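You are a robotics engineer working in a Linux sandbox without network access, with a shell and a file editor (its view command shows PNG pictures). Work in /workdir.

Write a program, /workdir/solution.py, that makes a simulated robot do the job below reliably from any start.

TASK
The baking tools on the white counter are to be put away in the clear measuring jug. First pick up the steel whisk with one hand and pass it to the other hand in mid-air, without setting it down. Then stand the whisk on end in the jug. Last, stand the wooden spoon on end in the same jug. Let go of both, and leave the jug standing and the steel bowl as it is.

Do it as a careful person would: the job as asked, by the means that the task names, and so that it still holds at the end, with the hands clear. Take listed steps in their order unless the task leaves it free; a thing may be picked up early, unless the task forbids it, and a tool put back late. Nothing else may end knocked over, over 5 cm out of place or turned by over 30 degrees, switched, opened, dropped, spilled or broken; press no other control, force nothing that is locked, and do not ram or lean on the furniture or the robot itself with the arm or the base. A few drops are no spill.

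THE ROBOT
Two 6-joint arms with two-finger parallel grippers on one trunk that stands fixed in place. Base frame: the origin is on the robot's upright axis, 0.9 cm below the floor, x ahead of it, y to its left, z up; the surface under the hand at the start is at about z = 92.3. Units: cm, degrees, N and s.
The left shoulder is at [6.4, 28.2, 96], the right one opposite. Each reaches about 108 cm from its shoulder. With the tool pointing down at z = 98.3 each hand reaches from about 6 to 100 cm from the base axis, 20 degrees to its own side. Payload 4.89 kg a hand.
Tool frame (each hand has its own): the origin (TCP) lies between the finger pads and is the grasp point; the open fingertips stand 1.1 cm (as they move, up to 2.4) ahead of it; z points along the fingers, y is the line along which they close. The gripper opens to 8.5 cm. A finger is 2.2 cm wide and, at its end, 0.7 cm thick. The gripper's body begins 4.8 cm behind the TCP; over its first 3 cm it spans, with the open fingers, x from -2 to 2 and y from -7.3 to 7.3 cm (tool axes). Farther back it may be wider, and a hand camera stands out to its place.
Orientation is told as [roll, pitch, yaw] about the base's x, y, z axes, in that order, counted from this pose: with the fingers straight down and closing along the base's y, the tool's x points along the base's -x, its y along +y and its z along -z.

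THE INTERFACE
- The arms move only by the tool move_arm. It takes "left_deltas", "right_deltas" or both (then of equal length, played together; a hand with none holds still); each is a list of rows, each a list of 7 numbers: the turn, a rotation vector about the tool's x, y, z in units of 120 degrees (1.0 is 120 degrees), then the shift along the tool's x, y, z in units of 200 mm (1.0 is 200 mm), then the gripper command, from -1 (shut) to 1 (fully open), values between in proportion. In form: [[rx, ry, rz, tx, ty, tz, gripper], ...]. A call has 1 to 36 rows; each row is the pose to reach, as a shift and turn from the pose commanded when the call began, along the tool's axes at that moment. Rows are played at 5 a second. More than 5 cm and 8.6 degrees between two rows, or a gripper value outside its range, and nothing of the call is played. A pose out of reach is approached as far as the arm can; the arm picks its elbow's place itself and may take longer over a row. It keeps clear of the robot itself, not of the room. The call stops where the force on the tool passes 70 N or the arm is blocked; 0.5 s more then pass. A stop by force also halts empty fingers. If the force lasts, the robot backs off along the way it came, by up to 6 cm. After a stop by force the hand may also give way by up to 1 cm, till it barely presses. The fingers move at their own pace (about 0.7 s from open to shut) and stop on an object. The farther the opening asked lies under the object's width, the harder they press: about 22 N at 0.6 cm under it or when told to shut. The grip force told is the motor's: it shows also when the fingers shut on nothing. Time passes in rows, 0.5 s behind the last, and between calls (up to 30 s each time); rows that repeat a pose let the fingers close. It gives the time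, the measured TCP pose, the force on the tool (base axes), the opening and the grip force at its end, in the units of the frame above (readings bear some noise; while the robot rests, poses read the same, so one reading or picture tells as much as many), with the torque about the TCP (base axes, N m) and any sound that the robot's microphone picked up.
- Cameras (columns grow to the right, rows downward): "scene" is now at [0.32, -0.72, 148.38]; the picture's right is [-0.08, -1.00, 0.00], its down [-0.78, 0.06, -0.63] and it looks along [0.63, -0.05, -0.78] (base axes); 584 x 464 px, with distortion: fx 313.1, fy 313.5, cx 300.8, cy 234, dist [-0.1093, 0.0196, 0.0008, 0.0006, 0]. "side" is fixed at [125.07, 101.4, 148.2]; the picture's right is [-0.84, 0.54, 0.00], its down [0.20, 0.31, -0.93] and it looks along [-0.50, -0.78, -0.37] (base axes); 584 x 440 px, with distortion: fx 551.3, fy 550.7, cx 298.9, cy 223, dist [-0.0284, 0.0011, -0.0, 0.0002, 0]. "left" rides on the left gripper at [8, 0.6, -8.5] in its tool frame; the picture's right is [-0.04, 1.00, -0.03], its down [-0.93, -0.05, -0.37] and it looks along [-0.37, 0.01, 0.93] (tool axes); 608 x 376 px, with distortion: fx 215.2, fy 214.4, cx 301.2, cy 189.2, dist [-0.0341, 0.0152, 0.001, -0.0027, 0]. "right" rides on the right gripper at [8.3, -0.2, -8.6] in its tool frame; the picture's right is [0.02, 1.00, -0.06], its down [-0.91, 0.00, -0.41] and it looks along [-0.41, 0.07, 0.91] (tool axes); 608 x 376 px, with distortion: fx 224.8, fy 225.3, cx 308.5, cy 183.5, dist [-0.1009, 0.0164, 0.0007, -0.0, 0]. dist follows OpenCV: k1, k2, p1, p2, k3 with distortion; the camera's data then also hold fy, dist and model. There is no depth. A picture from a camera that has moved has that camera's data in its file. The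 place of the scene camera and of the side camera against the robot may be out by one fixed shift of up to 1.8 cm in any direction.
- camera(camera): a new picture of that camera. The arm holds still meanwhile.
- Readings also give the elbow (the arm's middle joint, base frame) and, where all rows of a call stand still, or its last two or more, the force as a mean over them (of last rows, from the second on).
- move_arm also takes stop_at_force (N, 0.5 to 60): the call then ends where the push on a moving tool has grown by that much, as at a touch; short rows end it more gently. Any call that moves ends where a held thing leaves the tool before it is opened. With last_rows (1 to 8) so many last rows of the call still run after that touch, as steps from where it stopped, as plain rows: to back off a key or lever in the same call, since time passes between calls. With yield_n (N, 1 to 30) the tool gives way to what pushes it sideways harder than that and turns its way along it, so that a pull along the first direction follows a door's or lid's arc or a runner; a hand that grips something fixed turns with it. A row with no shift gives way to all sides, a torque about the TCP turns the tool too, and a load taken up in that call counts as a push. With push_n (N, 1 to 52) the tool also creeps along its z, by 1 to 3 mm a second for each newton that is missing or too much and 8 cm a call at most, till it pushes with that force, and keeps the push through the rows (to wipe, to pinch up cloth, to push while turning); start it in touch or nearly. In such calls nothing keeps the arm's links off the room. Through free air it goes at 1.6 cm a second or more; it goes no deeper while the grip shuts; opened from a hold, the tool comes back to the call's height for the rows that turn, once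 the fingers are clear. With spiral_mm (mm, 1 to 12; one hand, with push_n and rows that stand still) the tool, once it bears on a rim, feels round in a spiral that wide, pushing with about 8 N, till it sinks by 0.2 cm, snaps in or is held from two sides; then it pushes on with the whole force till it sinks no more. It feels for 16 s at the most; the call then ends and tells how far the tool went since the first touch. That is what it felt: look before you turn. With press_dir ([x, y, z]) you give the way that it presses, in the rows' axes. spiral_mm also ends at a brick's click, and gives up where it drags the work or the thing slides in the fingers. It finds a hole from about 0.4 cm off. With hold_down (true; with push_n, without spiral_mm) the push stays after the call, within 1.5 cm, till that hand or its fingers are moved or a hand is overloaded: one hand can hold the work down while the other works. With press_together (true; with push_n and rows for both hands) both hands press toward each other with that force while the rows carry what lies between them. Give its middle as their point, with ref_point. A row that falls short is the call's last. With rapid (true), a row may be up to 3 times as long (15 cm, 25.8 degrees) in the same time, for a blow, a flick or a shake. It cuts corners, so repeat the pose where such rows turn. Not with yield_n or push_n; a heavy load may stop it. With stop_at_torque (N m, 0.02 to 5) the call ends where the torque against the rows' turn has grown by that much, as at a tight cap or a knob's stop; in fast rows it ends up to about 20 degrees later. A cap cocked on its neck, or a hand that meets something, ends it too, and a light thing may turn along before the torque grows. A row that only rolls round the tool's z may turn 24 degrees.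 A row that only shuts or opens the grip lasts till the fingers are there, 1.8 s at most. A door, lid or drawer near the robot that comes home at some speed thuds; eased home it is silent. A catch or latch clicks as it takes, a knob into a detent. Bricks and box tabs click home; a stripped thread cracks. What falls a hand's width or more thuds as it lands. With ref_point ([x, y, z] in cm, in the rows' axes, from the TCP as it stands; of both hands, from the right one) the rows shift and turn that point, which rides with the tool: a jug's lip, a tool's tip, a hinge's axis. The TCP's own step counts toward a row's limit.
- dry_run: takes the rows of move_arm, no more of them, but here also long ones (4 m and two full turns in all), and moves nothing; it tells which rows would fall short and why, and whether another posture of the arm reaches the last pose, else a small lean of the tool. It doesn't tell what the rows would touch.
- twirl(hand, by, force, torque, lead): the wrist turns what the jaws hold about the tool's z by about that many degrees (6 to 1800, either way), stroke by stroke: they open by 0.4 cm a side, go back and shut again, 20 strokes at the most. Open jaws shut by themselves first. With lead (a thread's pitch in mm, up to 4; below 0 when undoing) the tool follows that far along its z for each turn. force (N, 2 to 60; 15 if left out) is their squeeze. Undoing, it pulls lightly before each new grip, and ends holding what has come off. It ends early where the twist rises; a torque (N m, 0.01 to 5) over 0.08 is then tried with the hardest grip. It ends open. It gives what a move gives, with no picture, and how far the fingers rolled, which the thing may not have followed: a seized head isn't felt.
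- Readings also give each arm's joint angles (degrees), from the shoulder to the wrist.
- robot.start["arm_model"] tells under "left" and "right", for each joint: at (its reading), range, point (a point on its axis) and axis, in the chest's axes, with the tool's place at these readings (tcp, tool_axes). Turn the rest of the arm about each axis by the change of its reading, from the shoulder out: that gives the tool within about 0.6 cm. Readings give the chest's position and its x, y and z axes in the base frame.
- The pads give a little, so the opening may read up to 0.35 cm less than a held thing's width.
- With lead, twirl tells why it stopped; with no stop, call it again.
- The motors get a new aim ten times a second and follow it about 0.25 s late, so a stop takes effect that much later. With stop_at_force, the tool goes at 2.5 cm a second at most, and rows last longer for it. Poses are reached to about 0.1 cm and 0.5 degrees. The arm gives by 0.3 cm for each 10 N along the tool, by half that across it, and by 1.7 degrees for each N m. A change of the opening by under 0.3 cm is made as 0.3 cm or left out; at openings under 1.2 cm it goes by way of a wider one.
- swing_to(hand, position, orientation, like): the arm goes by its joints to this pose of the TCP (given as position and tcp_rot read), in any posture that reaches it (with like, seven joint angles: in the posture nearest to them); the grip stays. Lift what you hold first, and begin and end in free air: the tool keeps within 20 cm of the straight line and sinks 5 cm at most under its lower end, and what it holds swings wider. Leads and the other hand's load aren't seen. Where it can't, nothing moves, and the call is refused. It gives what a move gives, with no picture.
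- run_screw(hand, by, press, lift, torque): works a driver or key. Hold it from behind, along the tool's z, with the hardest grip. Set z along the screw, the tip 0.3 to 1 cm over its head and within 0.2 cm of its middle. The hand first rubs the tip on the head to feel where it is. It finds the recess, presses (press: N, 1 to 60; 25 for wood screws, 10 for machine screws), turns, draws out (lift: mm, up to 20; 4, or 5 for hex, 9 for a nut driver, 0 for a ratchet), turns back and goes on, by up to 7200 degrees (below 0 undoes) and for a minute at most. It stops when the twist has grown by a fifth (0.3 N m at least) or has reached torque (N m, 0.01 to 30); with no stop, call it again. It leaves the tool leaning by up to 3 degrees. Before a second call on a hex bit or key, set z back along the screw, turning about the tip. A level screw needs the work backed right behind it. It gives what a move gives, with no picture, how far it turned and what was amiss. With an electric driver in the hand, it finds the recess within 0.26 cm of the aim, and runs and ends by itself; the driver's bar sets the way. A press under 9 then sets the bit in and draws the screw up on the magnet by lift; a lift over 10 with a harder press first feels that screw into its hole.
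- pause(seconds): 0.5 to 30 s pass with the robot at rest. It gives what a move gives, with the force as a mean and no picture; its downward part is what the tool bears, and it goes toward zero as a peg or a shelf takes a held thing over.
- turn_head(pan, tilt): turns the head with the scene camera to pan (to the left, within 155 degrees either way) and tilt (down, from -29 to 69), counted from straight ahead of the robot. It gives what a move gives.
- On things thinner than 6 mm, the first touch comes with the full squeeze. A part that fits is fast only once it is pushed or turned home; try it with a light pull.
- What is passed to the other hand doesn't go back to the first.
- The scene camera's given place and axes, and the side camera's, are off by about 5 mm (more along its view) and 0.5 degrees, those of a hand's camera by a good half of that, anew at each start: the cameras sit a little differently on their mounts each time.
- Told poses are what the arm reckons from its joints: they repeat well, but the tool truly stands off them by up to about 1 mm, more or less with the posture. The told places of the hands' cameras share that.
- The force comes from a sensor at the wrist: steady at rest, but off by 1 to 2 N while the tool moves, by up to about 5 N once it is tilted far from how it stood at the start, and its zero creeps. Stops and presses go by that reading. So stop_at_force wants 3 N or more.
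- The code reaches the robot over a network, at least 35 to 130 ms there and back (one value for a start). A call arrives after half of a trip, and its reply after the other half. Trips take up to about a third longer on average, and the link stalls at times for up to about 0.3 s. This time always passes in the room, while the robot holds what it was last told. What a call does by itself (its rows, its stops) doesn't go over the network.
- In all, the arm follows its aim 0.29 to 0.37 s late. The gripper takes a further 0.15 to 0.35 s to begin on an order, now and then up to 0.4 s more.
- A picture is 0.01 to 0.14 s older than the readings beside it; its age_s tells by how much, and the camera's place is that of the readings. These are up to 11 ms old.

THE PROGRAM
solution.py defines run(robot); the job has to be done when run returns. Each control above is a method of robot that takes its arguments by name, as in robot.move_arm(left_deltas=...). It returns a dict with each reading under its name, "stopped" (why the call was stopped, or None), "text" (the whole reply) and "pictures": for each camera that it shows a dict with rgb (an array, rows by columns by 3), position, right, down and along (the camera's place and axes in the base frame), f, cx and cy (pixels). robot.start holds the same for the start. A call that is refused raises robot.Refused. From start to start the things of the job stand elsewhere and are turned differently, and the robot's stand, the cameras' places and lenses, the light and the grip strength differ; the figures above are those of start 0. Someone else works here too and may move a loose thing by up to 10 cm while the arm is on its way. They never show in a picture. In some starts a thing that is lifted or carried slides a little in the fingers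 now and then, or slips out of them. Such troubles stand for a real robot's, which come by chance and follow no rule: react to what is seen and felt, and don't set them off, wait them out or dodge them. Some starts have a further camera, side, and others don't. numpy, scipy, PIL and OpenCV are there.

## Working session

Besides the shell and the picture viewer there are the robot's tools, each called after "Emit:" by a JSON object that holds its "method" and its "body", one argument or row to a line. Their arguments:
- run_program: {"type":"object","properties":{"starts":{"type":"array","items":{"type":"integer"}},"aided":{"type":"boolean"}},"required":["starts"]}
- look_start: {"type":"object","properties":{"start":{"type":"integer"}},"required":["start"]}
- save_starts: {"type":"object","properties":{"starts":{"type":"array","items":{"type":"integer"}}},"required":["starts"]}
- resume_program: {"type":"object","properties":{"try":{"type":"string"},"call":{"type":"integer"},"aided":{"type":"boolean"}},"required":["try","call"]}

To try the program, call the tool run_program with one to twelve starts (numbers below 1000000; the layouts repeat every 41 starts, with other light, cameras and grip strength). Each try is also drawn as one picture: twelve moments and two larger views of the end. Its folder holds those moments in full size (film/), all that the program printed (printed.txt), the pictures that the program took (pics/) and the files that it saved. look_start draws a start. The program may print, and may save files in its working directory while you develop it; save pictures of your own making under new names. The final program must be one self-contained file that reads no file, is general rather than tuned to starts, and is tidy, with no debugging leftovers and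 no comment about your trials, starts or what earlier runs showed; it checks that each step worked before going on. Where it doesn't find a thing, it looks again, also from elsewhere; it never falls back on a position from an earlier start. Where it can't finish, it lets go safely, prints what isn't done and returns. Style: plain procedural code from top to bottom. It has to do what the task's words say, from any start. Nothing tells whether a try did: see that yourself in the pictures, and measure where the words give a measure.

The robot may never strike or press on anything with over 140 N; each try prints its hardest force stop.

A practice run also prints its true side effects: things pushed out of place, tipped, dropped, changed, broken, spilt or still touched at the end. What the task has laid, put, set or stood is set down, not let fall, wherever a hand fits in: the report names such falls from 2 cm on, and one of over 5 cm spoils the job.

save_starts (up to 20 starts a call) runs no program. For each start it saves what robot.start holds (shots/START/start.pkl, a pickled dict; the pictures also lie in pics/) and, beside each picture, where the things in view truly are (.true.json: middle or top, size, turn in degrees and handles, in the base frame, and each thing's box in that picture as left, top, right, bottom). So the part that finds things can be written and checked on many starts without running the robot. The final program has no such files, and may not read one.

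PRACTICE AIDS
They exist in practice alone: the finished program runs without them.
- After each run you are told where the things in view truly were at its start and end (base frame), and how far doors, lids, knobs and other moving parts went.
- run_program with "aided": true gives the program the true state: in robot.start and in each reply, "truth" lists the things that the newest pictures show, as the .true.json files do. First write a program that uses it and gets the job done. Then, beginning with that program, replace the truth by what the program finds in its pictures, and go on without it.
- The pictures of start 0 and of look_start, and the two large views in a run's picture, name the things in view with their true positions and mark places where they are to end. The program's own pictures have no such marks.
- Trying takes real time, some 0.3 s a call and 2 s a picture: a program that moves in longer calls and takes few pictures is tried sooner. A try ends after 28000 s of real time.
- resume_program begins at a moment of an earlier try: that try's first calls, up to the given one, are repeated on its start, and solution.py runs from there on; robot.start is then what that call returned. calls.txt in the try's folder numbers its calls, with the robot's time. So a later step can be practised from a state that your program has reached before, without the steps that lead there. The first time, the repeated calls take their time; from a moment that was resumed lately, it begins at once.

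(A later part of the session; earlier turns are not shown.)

View /workdir/runs/025_start269/film.png

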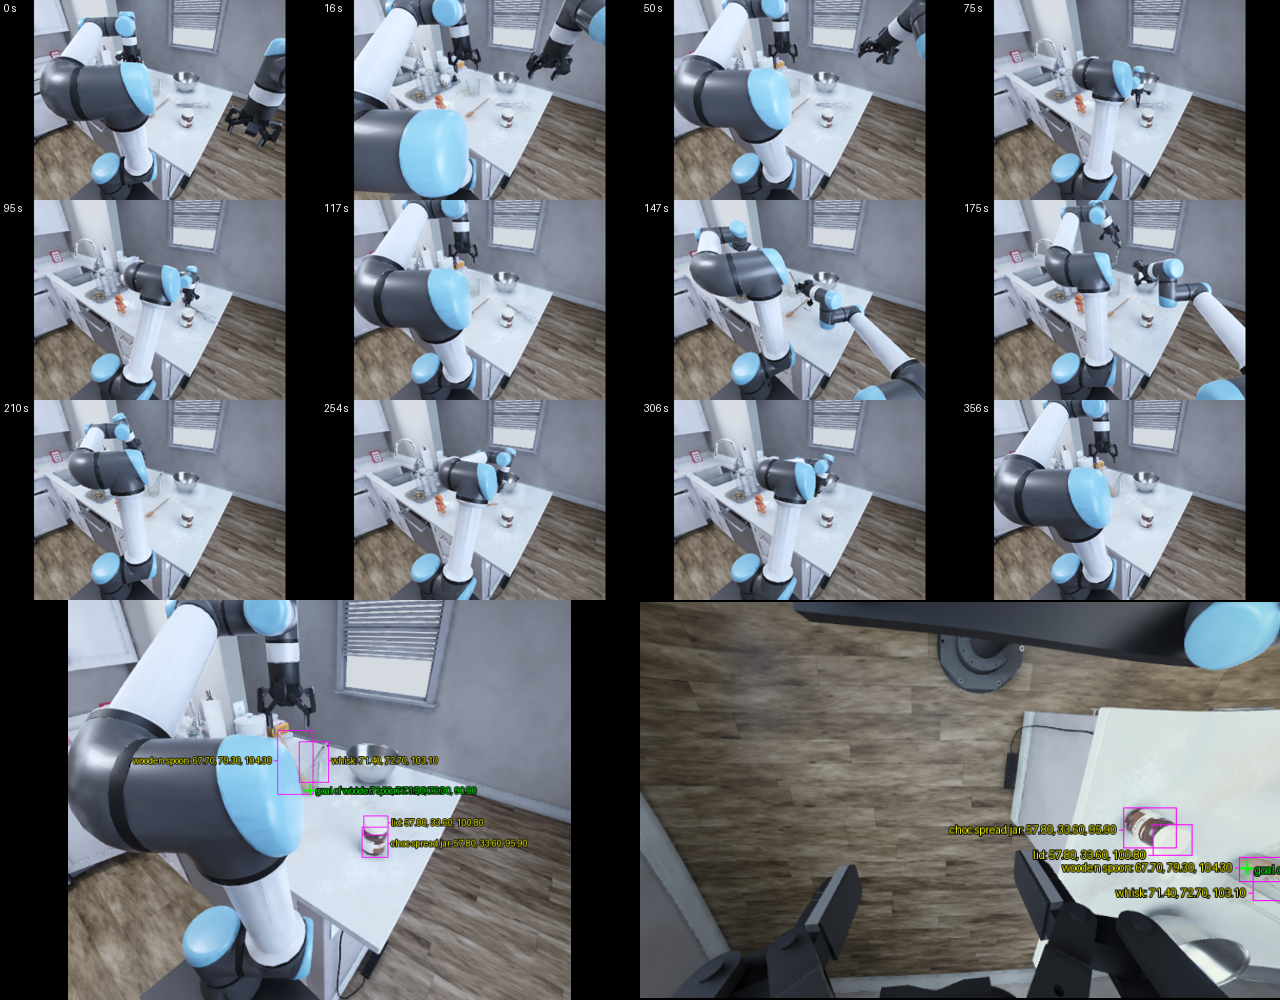

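```bash
cd /workdir && bash dev/build.sh final && cmp solution.py dev/final_v3.py && cat src/a_kin.py src/b_body.py src/c_view.py src/d_map.py
```

```text
1504 solution.py
"""Puts the whisk (passed from hand to hand) and then the wooden spoon into the measuring jug.

Lengths are in cm and angles in degrees. A pose is a 4 x 4 matrix in the base frame. A utensil's
own frame has its origin at its middle and x toward its head; z is up while it lies flat.
"""
from types import SimpleNamespace

import cv2
import numpy as np
from scipy import ndimage
from scipy.spatial.transform import Rotation

X, Y, UP = np.eye(3)
SIDE = {"left": 1.0, "right": -1.0}
OTHER = {"left": "right", "right": "left"}
OPEN = 8.5

# The left arm; the right one is its mirror image.
ARM_FOOT = np.array([6.0, 42.0, 96.0])
UPPER_ARM, FOREARM, WRIST_LINK, HAND_LENGTH, WRIST_OFFSET = 42.5, 39.2, 10.0, 24.2, 13.4
JOINT_LOW = np.array([-100.0, -50.0, 9.0, -60.0, 18.0, -172.0])
JOINT_HIGH = np.array([100.0, 100.0, 150.0, 240.0, 158.0, 172.0])


# ---------------------------------------------------------------- geometry

def unit(v):
    v = np.asarray(v, float)
    return v / np.maximum(np.linalg.norm(v, axis=-1, keepdims=True), 1e-9)


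def dot(a, b):
    return np.sum(a * b, axis=-1)


def col(a):
    return np.asarray(a, float)[..., None]


def heading(degrees):
    a = np.radians(degrees)
    return np.stack([np.cos(a), np.sin(a), np.zeros_like(a)], -1)


def bearing(v):
    return np.degrees(np.arctan2(v[..., 1], v[..., 0]))


def pose_from(origin, z, x):
    """Poses with this z axis, and with their x axis as near to x as that allows."""
    origin, z, x = np.broadcast_arrays(np.asarray(origin, float), unit(z), np.asarray(x, float))
    x = unit(x - col(dot(x, z)) * z)
    T = np.zeros(origin.shape[:-1] + (4, 4))
    T[..., :3, :] = np.stack([x, np.cross(z, x), z, origin], -1)
    T[..., 3, 3] = 1
    return T


def shift(v):
    return pose_from(v, UP, X)


def turn(axis, degrees):
    v = unit(axis) * col(np.radians(degrees))
    R = Rotation.from_rotvec(v.reshape(-1, 3)).as_matrix().reshape(v.shape + (3,))
    return pose_from(np.zeros(3), R[..., 2], R[..., 0])


def place(T):
    return T[..., :3, 3]


def axis(T, i):
    return T[..., :3, i]


def carry(T, points):
    return points @ np.swapaxes(T[..., :3, :3], -1, -2) + place(T)[..., None, :]


def grid(*ranges):
    return [g.ravel() for g in np.meshgrid(*ranges, indexing="ij")]


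def foot(hand):
    return ARM_FOOT * [1, SIDE[hand], 1]


def joints_for(hand, T):
    """Joint angles (elbow up) for tool poses; NaN where a pose is out of reach."""
    mirror = np.array([1, SIDE[hand], 1])
    x, z = axis(T, 0) * mirror, axis(T, 2) * mirror
    wrist = place(T) * mirror - HAND_LENGTH * z - ARM_FOOT
    with np.errstate(invalid="ignore"):
        swing = bearing(wrist) + np.degrees(np.arcsin(WRIST_OFFSET / np.hypot(wrist[..., 0], wrist[..., 1])))
        out, across = heading(swing), heading(swing + 90)
        pitch = np.arctan2(-dot(z, out), -z[..., 2])
        link = col(np.cos(pitch)) * out - col(np.sin(pitch)) * UP
        end = wrist - WRIST_LINK * link
        a, b = dot(end, out), end[..., 2]
        bend = np.arccos((a * a + b * b - UPPER_ARM ** 2 - FOREARM ** 2) / (2 * UPPER_ARM * FOREARM))
        lean = np.arctan2(a, b) - np.arctan2(FOREARM * np.sin(bend), UPPER_ARM + FOREARM * np.cos(bend))
        roll = np.arctan2(dot(x, np.cross(z, link)), -dot(x, link))
        q = np.degrees(np.stack([-np.radians(swing), lean, bend, lean + bend - pitch,
                                 np.arccos(-dot(z, across)), roll], -1))
    return np.where(((q > JOINT_LOW) & (q < JOINT_HIGH)).all(-1, keepdims=True), q, np.nan)


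def arm_at(hand, q):
    """Tool poses for joint angles, and the corners of the arm from the shoulder to the wrist."""
    out, across = heading(-q[..., 0]), heading(90 - q[..., 0])
    lean, bend, nod, tilt, roll = (col(np.radians(q[..., i])) for i in range(1, 6))
    pitch = lean + bend - nod
    link = np.cos(pitch) * out - np.sin(pitch) * UP
    z = -np.cos(tilt) * across - np.sin(tilt) * (np.sin(pitch) * out + np.cos(pitch) * UP)
    x = np.sin(roll) * np.cross(z, link) - np.cos(roll) * link
    elbow = ARM_FOOT + UPPER_ARM * (np.sin(lean) * out + np.cos(lean) * UP)
    end = elbow + FOREARM * (np.sin(lean + bend) * out + np.cos(lean + bend) * UP)
    inward = -WRIST_OFFSET * across
    wrist = end + inward + WRIST_LINK * link
    corners = np.stack([ARM_FOOT + inward, elbow + inward, elbow, end, end + inward, wrist], -2)
    mirror = np.array([1, SIDE[hand], 1])
    return pose_from((wrist + HAND_LENGTH * z) * mirror, z * mirror, x * mirror), corners * mirror


def hand_balls(opening):
    """Balls (x, y, z, radius) round a gripper and its camera, in the tool frame; the fingertips come first."""
    gap = opening / 2
    ahead = fingertips_ahead(opening)
    balls = [(0, s * (gap + 0.3), ahead - back, 1.1) for back in (1.0, 3.0) for s in (-1, 1)]
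    balls += [(0, s * y, z, r) for s in (-1, 1)
              for y, z, r in ((gap + 1.2, ahead - 5.6, 2.0), (3.4 + 0.45 * gap, -7.0, 2.2), (4.6, -9.5, 2.2))]
    balls += [(0, 0, -8.0, 3.2), (8.6, 0, -9.8, 3.5), (4.8, 0, -12.5, 2.5)]
    balls += [(0, 0, -z, 4.5) for z in (12, 16, 20, 24.5)]
    return np.array(balls, float)


def fingertips_ahead(opening):
    return np.sqrt(5.7 ** 2 - (opening / 2 - 0.6) ** 2) - 3.3


def moved_balls(T, balls):
    points = carry(T, balls[:, :3])
    return np.concatenate([points, np.broadcast_to(balls[:, 3:], points.shape[:-1] + (1,))], -1)


def arm_balls(hand, q, opening):
    """Balls round the hand and the whole arm, in the base frame."""
    T, corners = arm_at(hand, q)
    parts = [moved_balls(T, hand_balls(opening))]
    for link, steps, radius in ((0, np.linspace(0.4, 1, 5), 6.0), (1, [-0.1, 0.4, 0.8], 6.0),
                                (2, np.linspace(0.12, 1, 8), 4.5), (3, [-0.1, 0.35, 0.7], 4.5),
                                (4, [-0.15, 0.25, 0.65], 4.5)):
        a, b = corners[..., link, None, :], corners[..., link + 1, None, :]
        points = a + col(steps) * (b - a)
        parts.append(np.concatenate([points, np.full(points.shape[:-1] + (1,), radius)], -1))
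    return np.concatenate(parts, -2)


def tool_pose(reading, hand):
    R = Rotation.from_euler("xyz", reading[hand + "_tcp_rot"], degrees=True).as_matrix()
    return pose_from(reading[hand + "_position"], -R[:, 2], -R[:, 0])


def joint_angles(reading, hand):
    return np.delete(reading[hand + "_joint angles"], 2)


# ---------------------------------------------------------------- pictures

def blur(image, sigma):
    return cv2.GaussianBlur(image, (0, 0), sigma)


def project(view, points):
    p = (points - view.eye) @ view.matrix.T
    return np.where(p[..., 2:] > 1, p[..., :2] / np.maximum(p[..., 2:], 1), -1e4)


def sample(image, pixels):
    """Image values at pixel positions of any shape; 0 outside the image."""
    flat = pixels.reshape(-1, 2).astype(np.float32)
    padded = np.pad(flat, ((0, -len(flat) % 4096), (0, 0))).reshape(-1, 4096, 2)
    values = cv2.remap(image, padded, None, cv2.INTER_LINEAR).reshape((-1,) + image.shape[2:])
    return values[:len(flat)].reshape(pixels.shape[:-1] + image.shape[2:])


def hide_robot(view, reading):
    """Takes the robot's own hands and arms out of the view's valid pixels."""
    dome = unit(np.column_stack(grid([-1, 0, 1], [-1, 0, 1], [-1, 0, 1])))
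    for hand in SIDE:
        opening = reading[hand + "_grip_width"]
        balls = arm_balls(hand, joint_angles(reading, hand), opening)
        shapes = list(balls[:, None, :3] + 1.15 * balls[:, None, 3:] * dome)
        if hand == view.name:
            gap, tip = opening / 2, fingertips_ahead(opening)
            boxes = [((-2.4, 2.4), (-7.5, 7.5), (-7, -4.5))]
            for s in (-1, 1):
                boxes += [((-1.4, 1.4), (s * (gap - 0.3), s * (gap + 1.1)), (tip - 4.5, tip + 0.3)),
                          ((-2.2, 2.2), (s * (gap - 1.2), s * (gap + 3.4)), (-7, tip - 3.6))]
            shapes = shapes[len(hand_balls(opening)):]
            shapes += [carry(tool_pose(reading, hand), np.column_stack(grid(*box))) for box in boxes]
        for shape in shapes:
            pixels = project(view, shape)
            pixels = pixels[np.abs(pixels).max(1) < 5000]
            if len(pixels) > 2:
                cv2.fillConvexPoly(view.valid, cv2.convexHull(pixels.astype(np.int32)), 0)


def make_view(name, picture, reading):
    """A picture freed of distortion, with its colours counted from the counter's white."""
    border = 30
    rgb = picture["rgb"].astype(np.float32)
    lens = np.array([[picture["f"], 0, picture["cx"]], [0, picture.get("fy", picture["f"]), picture["cy"]], [0, 0, 1]])
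    ideal = lens + np.outer([border, border, 0], UP)
    size = (rgb.shape[1] + 2 * border, rgb.shape[0] + 2 * border)
    u, v = cv2.initUndistortRectifyMap(lens, np.array(picture.get("dist", np.zeros(5)), float), None, ideal, size,
                                       cv2.CV_32FC1)
    valid = (u > 1) & (v > 1) & (u < rgb.shape[1] - 2) & (v < rgb.shape[0] - 2)
    rgb = np.maximum(cv2.remap(rgb, u, v, cv2.INTER_CUBIC, borderMode=cv2.BORDER_REPLICATE), 0) + 12
    view = SimpleNamespace(name=name, eye=np.array(picture["position"], float), valid=valid.astype(np.float32),
                           focus=picture["f"], marks={},
                           matrix=ideal @ np.array([picture["right"], picture["down"], picture["along"]]))
    hide_robot(view, reading)
    light = rgb.mean(-1)
    low, high = np.percentile(light[valid], [80, 97])
    view.colour = np.log(rgb / np.median(rgb[valid & (light >= low) & (light <= high)], axis=0))
    view.grey = view.colour.mean(-1)
    return view


# ---------------------------------------------------------------- the counter and what stands on it

def stereo_points(view, others):
    """Points in space for the textured pixels of a view, by sweeping level planes through its neighbours."""
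    def pattern(v):
        small = cv2.pyrDown(v.grey + 0.5 * (v.colour[..., 2] - v.colour[..., 0]))
        valid = cv2.erode(v.valid[::2, ::2], np.ones((5, 5)))
        detail = small - blur(small, 1.6)
        return detail / np.sqrt(blur(detail * detail, 2.0) + 0.008 ** 2) * valid, valid

    def window(image):
        return cv2.blur(image, (7, 7))

    half = np.diag([0.5, 0.5, 1.0])
    to_ray = np.linalg.inv(half @ view.matrix)
    own, own_valid = pattern(view)
    own_power = window(own * own)
    patterns = [pattern(v) for v in others]
    nearness = np.linspace(1 / 150, 1 / 14, 96)
    scores = []
    for near in nearness:
        first, second = np.zeros_like(own), np.zeros_like(own)
        for v, (image, _) in zip(others, patterns):
            warp = half @ v.matrix @ (np.eye(3) - near * np.outer(view.eye - v.eye, UP)) @ to_ray
            image = cv2.warpPerspective(image, warp, own.shape[::-1], flags=cv2.INTER_LINEAR | cv2.WARP_INVERSE_MAP)
            match = 2 * window(own * image) / (own_power + window(image * image) + 0.02)
            first, second = np.maximum(first, match), np.maximum(second, np.minimum(first, match))
        scores.append((first + second) / 2)
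    scores = np.array(scores)
    best = scores.argmax(0)
    rows, cols = np.nonzero((scores.max(0) > 0.68) & (own_valid > 0) & (np.abs(own) > 0.25)
                            & (best > 0) & (best < len(nearness) - 1))
    best, scores = best[rows, cols], scores[:, rows, cols]
    below, peak, above = (scores[best + k, np.arange(len(best))] for k in (-1, 0, 1))
    rival = np.where(np.abs(col(np.arange(len(nearness))) - best) > 3, scores, -1).max(0, initial=-1)
    level = best + 0.5 * (below - above) / (below - 2 * peak + above - 1e-6)
    rays = np.column_stack([cols, rows, np.ones(len(rows))]) @ to_ray.T
    keep = (peak - rival > 0.08) & (unit(rays)[:, 2] < -0.2)
    drop = 1 / np.interp(level[keep], np.arange(len(nearness)), nearness)
    return view.eye - rays[keep] * col(drop / rays[keep, 2])


def stereo_clouds(views):
    clouds = []
    for view in views:
        others = sorted((v for v in views if v.name == view.name and v is not view),
                        key=lambda v: np.linalg.norm(v.eye - view.eye))
        clouds.append(stereo_points(view, others[:4]))
    return clouds


def counter_level(views, clouds):
    """The height at which most points lie, as the mean over the two hand cameras."""
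    edges = np.arange(80, 104, 0.1)
    levels = []
    for hand in SIDE:
        z = np.concatenate([cloud[:, 2] for view, cloud in zip(views, clouds) if view.name == hand])
        levels.append(edges[ndimage.gaussian_filter1d(np.histogram(z, edges)[0] * 1.0, 3).argmax()] + 0.05)
    return float(np.mean(levels))


MAP_CORNER = np.array([10.0, -100.0])
MAP_SIZE = (130, 220, 64)


def height_map(clouds, level):
    """For each square cm of the counter, how high something stands on it."""
    votes = np.zeros(MAP_SIZE, np.uint8)
    hits = np.zeros(MAP_SIZE, np.uint8)
    for cloud in clouds:
        cells = np.round(cloud - [*MAP_CORNER, level]).astype(int)
        cells = cells[((cells >= [0, 0, 4]) & (cells < MAP_SIZE)).all(1)]
        seen = np.zeros(MAP_SIZE, np.uint8)
        seen[tuple(cells.T)] = 1
        hits += seen
        votes += ndimage.maximum_filter(seen, 3)
    return (((votes >= 3) & (hits >= 2)) * np.arange(MAP_SIZE[2])).max(-1).astype(np.float32)
```

```bash
cd /workdir && cat src/e_find.py
```

```text
# ---------------------------------------------------------------- finding the whisk, the spoon and the jug

def flanks(stations, radii, count):
    """Outline rows along both sides of a round body. A row holds an ellipsoid on the thing's axis (its station
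    and three half-axes), the angle round it (0 toward the head, 90 to the side) and the body's taper."""
    s = np.linspace(stations[0], stations[-1], count)
    r = np.interp(s, stations, radii)
    return [(a, 0.01, b, b, side, taper) for a, b, taper in zip(s, r, np.gradient(r, s)) for side in (-90, 90)]


def rounding(station, half_axes, angles):
    return [(station, *half_axes, angle, 0) for angle in angles]


def beads(stations, radii, count):
    """Balls (x, y, z, radius) along a round body."""
    return [(s, 0, 0, np.interp(s, stations, radii)) for s in np.linspace(stations[0], stations[-1], count)]


WHISK = SimpleNamespace(
    name="whisk", thick=2.0, lying_height=1.96, lying_slope=3.9, least_score=0.3, least_in_jug=0.2,
    shaft=(-11.2, -3.4), balance=-3.4, end_grips={1: -11.2}, foot_back=1.2,
    balls=np.array(beads([-13.3, 2, 5, 7.5, 9.4, 11.8], [1.0, 1.0, 1.75, 2.4, 2.7, 2.65], 14)),
    outline=np.array(flanks([-12.6, -2.2], [1.0, 0.92], 9) + rounding(-13.1, (0.3, 1, 1), range(135, 226, 15))
                     + flanks([-0.8, 2, 5, 7.5, 9.4], [0.6, 1.0, 1.75, 2.4, 2.7], 9)
                     + rounding(10.3, (4.1, 2.7, 2.7), range(-90, 91, 18))))
SPOON = SimpleNamespace(
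    name="spoon", thick=1.25, lying_height=0.7, lying_slope=0.8, least_score=0.35, least_in_jug=0.3,
    shaft=(-13.0, 4.0), balance=1.0, end_grips={1: -12.6, -1: 11.0}, foot_back=0.0,
    balls=np.array(beads([-14.3, 14.25], [0.68, 0.7], 17)
                   + [(s, side * y, 0, 0.75) for s, y in ((8.6, 1.3), (10.7, 1.65), (12.8, 1.3)) for side in (-1, 1)]),
    outline=np.array(flanks([-14.2, 5.5], [0.68, 0.55], 14) + rounding(-14.5, (0.45, 0.68, 0.68), range(150, 211, 12))
                     + rounding(10.7, (4.25, 2.4, 0.7), range(-133, 134, 19))))
JUG = SimpleNamespace(
    name="jug", height=14.5, floor=0.4, floor_radius=4.6, rim_radius=5.8, least_score=0.42,
    balls=np.array([(4.5, 0, 0, 8.0)] + [(10.3, *6 * heading(a)[:2], 4.5) for a in range(0, 360, 45)]),
    outline=np.array(flanks([0.7, 13.5], [5.1, 6.0], 10) + rounding(0.1, (0.01, 4.9, 4.9), range(114, 247, 12))))
UTENSILS = (WHISK, SPOON)
THINGS = (WHISK, SPOON, JUG)


def outline(thing, T, eye):
    """A thing's outline seen from eye: points on its axis, the outline's points, and its outward directions."""
    R = T[..., :3, :3]
    centres, half_axes, angle = thing.outline[:, :1] * X, thing.outline[:, 1:4], np.radians(thing.outline[:, 4:5])
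    toward = unit((eye - place(T))[..., None, :] @ R - centres)
    side = unit(np.cross(toward, X))
    ahead = np.cross(side, toward)
    outward = unit(np.cos(angle) * ahead * col(np.linalg.norm(half_axes * side, axis=-1))
                   + np.sin(angle) * side * col(np.linalg.norm(half_axes * ahead, axis=-1)))
    back = np.clip(thing.outline[:, 5:] / np.maximum(ahead[..., :1], 0.01), -1, 1)
    outward = np.sqrt(1 - back ** 2) * outward - back * ahead
    edge = centres + half_axes * unit(half_axes * outward)
    return carry(T, centres), carry(T, edge), outward @ np.swapaxes(R, -1, -2)


def ramp(value, low, high):
    return np.clip((value - low) / (high - low), 0, 1)


def woodness(colour):
    warm = colour[..., 0] - colour[..., 2]
    green = colour[..., 1] - (colour[..., 0] + colour[..., 2]) / 2 - 0.07 * warm
    return ramp(warm, 0.08, 0.45) * ramp(np.abs(green), 0.2, 0.1) * ramp(colour[..., 0], -1.1, -0.5)


def whiteness(colour):
    return ramp(colour.mean(-1), -0.75, -0.45) * ramp(np.ptp(colour, axis=-1), 0.3, 0.18)


def streaks(grey, sigma):
    """Strength (0 to 1) and doubled direction of the lines and edges at each pixel."""
    grey = blur(grey, 0.7)
    gx, gy = cv2.Scharr(grey, -1, 1, 0) / 32, cv2.Scharr(grey, -1, 0, 1) / 32
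    tensor = blur(np.stack([gx * gx + gy * gy, gx * gx - gy * gy, 2 * gx * gy], -1), 1.0)
    return blur(tensor / (tensor[..., :1] + 0.022 ** 2), sigma)


def steeliness(view):
    """How much each pixel looks like a part of something thin and grey on white ground."""
    disc = cv2.getStructuringElement(cv2.MORPH_ELLIPSE, (17, 17))
    ground = cv2.morphologyEx(blur(view.grey, 0.7), cv2.MORPH_CLOSE, disc)
    lines = streaks(view.grey - ground, 0.5)[..., 0]
    return lines * ramp(ground, -0.7, -0.4) * ramp(np.ptp(blur(view.colour, 1.5), axis=-1), 0.25, 0.12)


def marks(view, thing, near):
    """The image in which a thing's outline is looked for, smoothed to suit its distance."""
    sigma = round(max(0.6, 0.14 * view.focus / np.linalg.norm(near - view.eye)) * 2) / 2
    if (thing.name, sigma) not in view.marks:
        if thing is WHISK:
            image = np.dstack([streaks(view.grey, sigma), cv2.dilate(woodness(blur(view.colour, 1.5)), None)])
        elif thing is SPOON:
            image = blur(woodness(blur(view.colour, 0.6)), sigma)
        else:
            image = blur(np.stack([view.grey, whiteness(view.colour)], -1), sigma + 0.3)
        view.marks[thing.name, sigma] = image.astype(np.float32)
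    return view.marks[thing.name, sigma]


def evidence(view, thing, T):
    """For each outline point of each pose: how well the view bears it out, and whether the view shows it."""
    image = marks(view, thing, place(T).reshape(-1, 3).mean(0))
    centre, edge, outward = outline(thing, T, view.eye)
    at = project(view, edge)
    seen = sample(view.valid, at)
    step = (project(view, edge + 0.1 * outward) - at) * 10
    size = np.linalg.norm(step, axis=-1, keepdims=True)
    step = step * np.maximum(1, 3.2 / np.maximum(size, 0.1))
    if thing is WHISK:
        along = unit(project(view, edge + 0.1 * np.cross(outward, unit(edge - view.eye))) - at)
        facing = np.stack([np.full(along.shape[:-1], 0.15), along[..., 1] ** 2 - along[..., 0] ** 2,
                           -2 * along[..., 0] * along[..., 1], 0 * seen], -1)
        inner = sample(image, 0.35 * at + 0.65 * project(view, centre))
        lines = 0.75 * sample(image, at - 0.08 * step) + 0.25 * inner
        beyond = sample(image, at + np.where(thing.outline[:, 4:5] > 90, 1.8, 1.0) * step)
        at_end = np.cos(np.radians(thing.outline[:, 4])) ** 2
        value = dot(lines, facing) - 0.7 * np.maximum(dot(beyond, facing), 0) - 0.9 * at_end * beyond[..., 0]
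        seen = seen * (1 - 0.9 * lines[..., 3])
    elif thing is SPOON:
        value = sample(image, at - 0.4 * step) - sample(image, at + 0.45 * step)
    else:
        deep, inside, outside = (sample(image, at + k * step) for k in (-1.8, -0.4, 0.4))
        value = np.tanh((outside[..., 0] - inside[..., 0] + 0.4 * np.minimum(deep - inside, 0.05)[..., 0]) / 0.08)
        value = value * deep[..., 1] * outside[..., 1]
    return value, seen


def match(views, thing, T):
    total, shown = 0, 0
    for view in views:
        value, seen = evidence(view, thing, T)
        total, shown = total + np.mean(value * seen, -1), shown + np.mean(seen, -1)
    return total / np.maximum(shown, 0.6 * len(views))


def best_views(views, thing, T, count):
    """The views that show most of the thing, and show it largest."""
    shown = [sample(v.valid, project(v, outline(thing, T, v.eye)[1])).mean() for v in views]
    order = np.argsort([-s ** 2 * v.focus / np.linalg.norm(v.eye - place(T)) for s, v in zip(shown, views)])
    return [views[i] for i in order[:count] if shown[i] > 0.45]


def climb(random, score, start, spread, rounds=9, tries=120):
    """Seeks the values near start that score highest, by ever narrower random tries."""
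    best, spread, top = np.array(start, float), np.array(spread, float), 0.0
    for _ in range(rounds):
        values = best + spread * random.normal(size=(tries, len(best))) * col(np.arange(tries) > 0)
        scores = score(values)
        best, top, spread = values[scores.argmax()], scores.max(), spread * 0.7
    return best, top


def resting(thing, values, level):
    """Poses of a thing on the counter, from x, y and (for a utensil) its heading."""
    spot = values[..., :1] * X + values[..., 1:2] * Y + level * UP
    if thing is JUG:
        return pose_from(spot, X, UP)
    return pose_from(spot + thing.lying_height * UP, UP, heading(values[..., 2])) @ turn(Y, -thing.lying_slope)


def fit(views, thing, pose_of, start, spread):
    """The values near start whose pose fits the views best, and its score. Each hand's camera sits a little off
    in its own way, so the two may disagree by a small shift."""
    T = pose_of(np.array(start, float))
    groups = {hand: best_views([v for v in views if v.name == hand], thing, T, 3) for hand in SIDE}
    groups = {hand: own for hand, own in groups.items() if own}
    if not groups:
        return np.array(start, float), 0.0

    def score(values):
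        poses, apart, change = pose_of(values[:, 3:]), values[:, :3], (values[:, 3:] - start) / spread
        found = [match(own, thing, shift(SIDE[hand] * apart) @ poses) for hand, own in groups.items()]
        return np.mean(found, 0) - 0.12 * dot(apart, apart) - 0.006 * np.abs(change).sum(-1)

    values, top = climb(np.random.default_rng(0), score, [0, 0, 0, *start], [0.25, 0.25, 0.25, *spread])
    return values[3:], float(top)


def fit_resting(views, thing, start, level):
    values, score = fit(views, thing, lambda values: resting(thing, values, level), start, [0.8, 0.8, 2.5][:len(start)])
    return resting(thing, values, level), score


def plan_view(level, pixel):
    x, y = np.meshgrid(*(np.arange(0, size, pixel) for size in MAP_SIZE[:2]), indexing="ij")
    return np.stack([x + MAP_CORNER[0], y + MAP_CORNER[1], np.full(x.shape, level)], -1)


def seen_from_above(views, images, points):
    total, shown = 0, 0
    for view, image in zip(views, images):
        pixels = project(view, points)
        seen = sample(view.valid, pixels)
        total, shown = total + sample(image, pixels) * seen, shown + seen
    return total / np.maximum(shown, 1)


def peaks(scores, apart, count):
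    rows, cols = np.nonzero((scores == ndimage.maximum_filter(scores, apart)) & (scores > 0))
    return [(rows[i], cols[i]) for i in np.argsort(-scores[rows, cols])[:count]]


def utensil_guesses(views, thing, level, allowed):
    """Likely places and headings of a lying utensil: its shape slid over a plan of the counter."""
    points = plan_view(level + thing.lying_height, 0.5)
    if thing is SPOON:
        images = [woodness(v.colour) for v in views]
    else:
        images = [steeliness(v) for v in views]
    plan = seen_from_above(views, images, points)
    headings, scores = np.arange(0, 360, 5.0), []
    for angle in headings:
        centre, edge, outward = outline(thing, turn(UP, angle), 1000 * UP)
        shape = np.zeros((75, 75), np.float32)
        for spots, weight in ((centre, 0.5), (edge - 0.3 * outward, 0.5), (edge + 1.6 * outward, -1)):
            np.add.at(shape, tuple(np.round(spots[:, :2] * 2 + 37).astype(int).T), weight)
        scores.append(cv2.filter2D(plan, -1, blur(shape, 0.7)))
    scores = np.array(scores)
    best = scores.max(0) * np.kron(allowed, np.ones((2, 2)))
    return [(*points[i, j, :2], headings[scores[:, i, j].argmax()] + flip)
            for i, j in peaks(best, 9, 5) for flip in (0, 180)]


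def jug_guesses(views, level, allowed):
    points = plan_view(level, 1.0)
    total, shown = np.zeros(allowed.shape), np.zeros(allowed.shape)
    for view in views:
        value, seen = evidence(view, JUG, resting(JUG, points[allowed], level))
        scores = np.zeros(allowed.shape)
        scores[allowed] = np.mean(value * seen, -1)
        total += ndimage.maximum_filter(scores, 2)
        shown[allowed] += np.mean(seen, -1)
    return [points[i, j, :2] - 0.5 for i, j in peaks(total / np.maximum(shown, 0.6 * len(views)), 5, 8)]


def fits_along(views, thing, T, level):
    """Fits from a resting pose and, as a utensil looks much the same when slid along itself, from such poses."""
    if thing is JUG:
        return [fit_resting(views, thing, place(T)[:2], level)]
    return [fit_resting(views, thing, (*(place(T) + s * axis(T, 0))[:2], bearing(axis(T, 0))), level)
            for s in (0, -3.5, 3.5, -7, 7)]


def doubt(views, thing, T):
    """What speaks against a fit. The counter's edge and the spoon have lines like the whisk's, but dark ground beside
    or wood between them; glassware and bags have outlines like the jug's, but are not plain within them."""
    doubts = []
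    for view in best_views(views, thing, T, 5):
        centre, edge, outward = outline(thing, T, view.eye)
        if thing is WHISK:
            between, beside = (sample(view.colour, project(view, points)) for points in (centre, edge + 1.6 * outward))
            doubts.append(0.35 * np.mean(1 - whiteness(beside) + woodness(between)))
        elif thing is JUG:
            lines = sample(streaks(view.grey, 1.0)[..., 0], project(view, (centre + edge) / 2))
            doubts.append(0.35 * ramp(lines.mean(), 0.25, 0.65))
    return 0.0 if thing is SPOON else np.median(doubts + [0.35])


def find(views, thing, level, allowed):
    """The pose in which the thing rests on the allowed squares of the counter, and how well that is borne out."""
    guesses = jug_guesses(views, level, allowed) if thing is JUG else utensil_guesses(views, thing, level, allowed)
    fits = [fit_resting(views, thing, guess, level) for guess in guesses]
    if not fits:
        return None, 0.0
    likeliest = np.argmax([score - doubt(views, thing, T) - 0.005 * rank for rank, (T, score) in enumerate(fits)])
    T, score = max(fits_along(views, thing, fits[likeliest][0], level), key=lambda found: found[1])
    for view in views:
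        view.marks.clear()
    return T, score - doubt(views, thing, T)


def counter_top(views, level):
    """The squares of the map that belong to the white counter, as far as the arms could matter."""
    points = plan_view(level, 1.0)
    near = np.minimum(*(np.linalg.norm(points - foot(hand), axis=-1) for hand in SIDE)) < 130
    white = seen_from_above(views, [ramp(v.grey, -0.4, -0.2) for v in views], points) > 0.78
    white = ndimage.binary_opening(white & near, iterations=3)
    labels, _ = ndimage.label(ndimage.binary_dilation(white, iterations=3))
    largest = np.bincount(labels[labels > 0], minlength=2).argmax()
    top = np.zeros(white.shape, np.uint8)
    return cv2.fillConvexPoly(top, cv2.convexHull(np.argwhere(((labels == largest) & white).T).astype(np.int32)), 1) > 0
```

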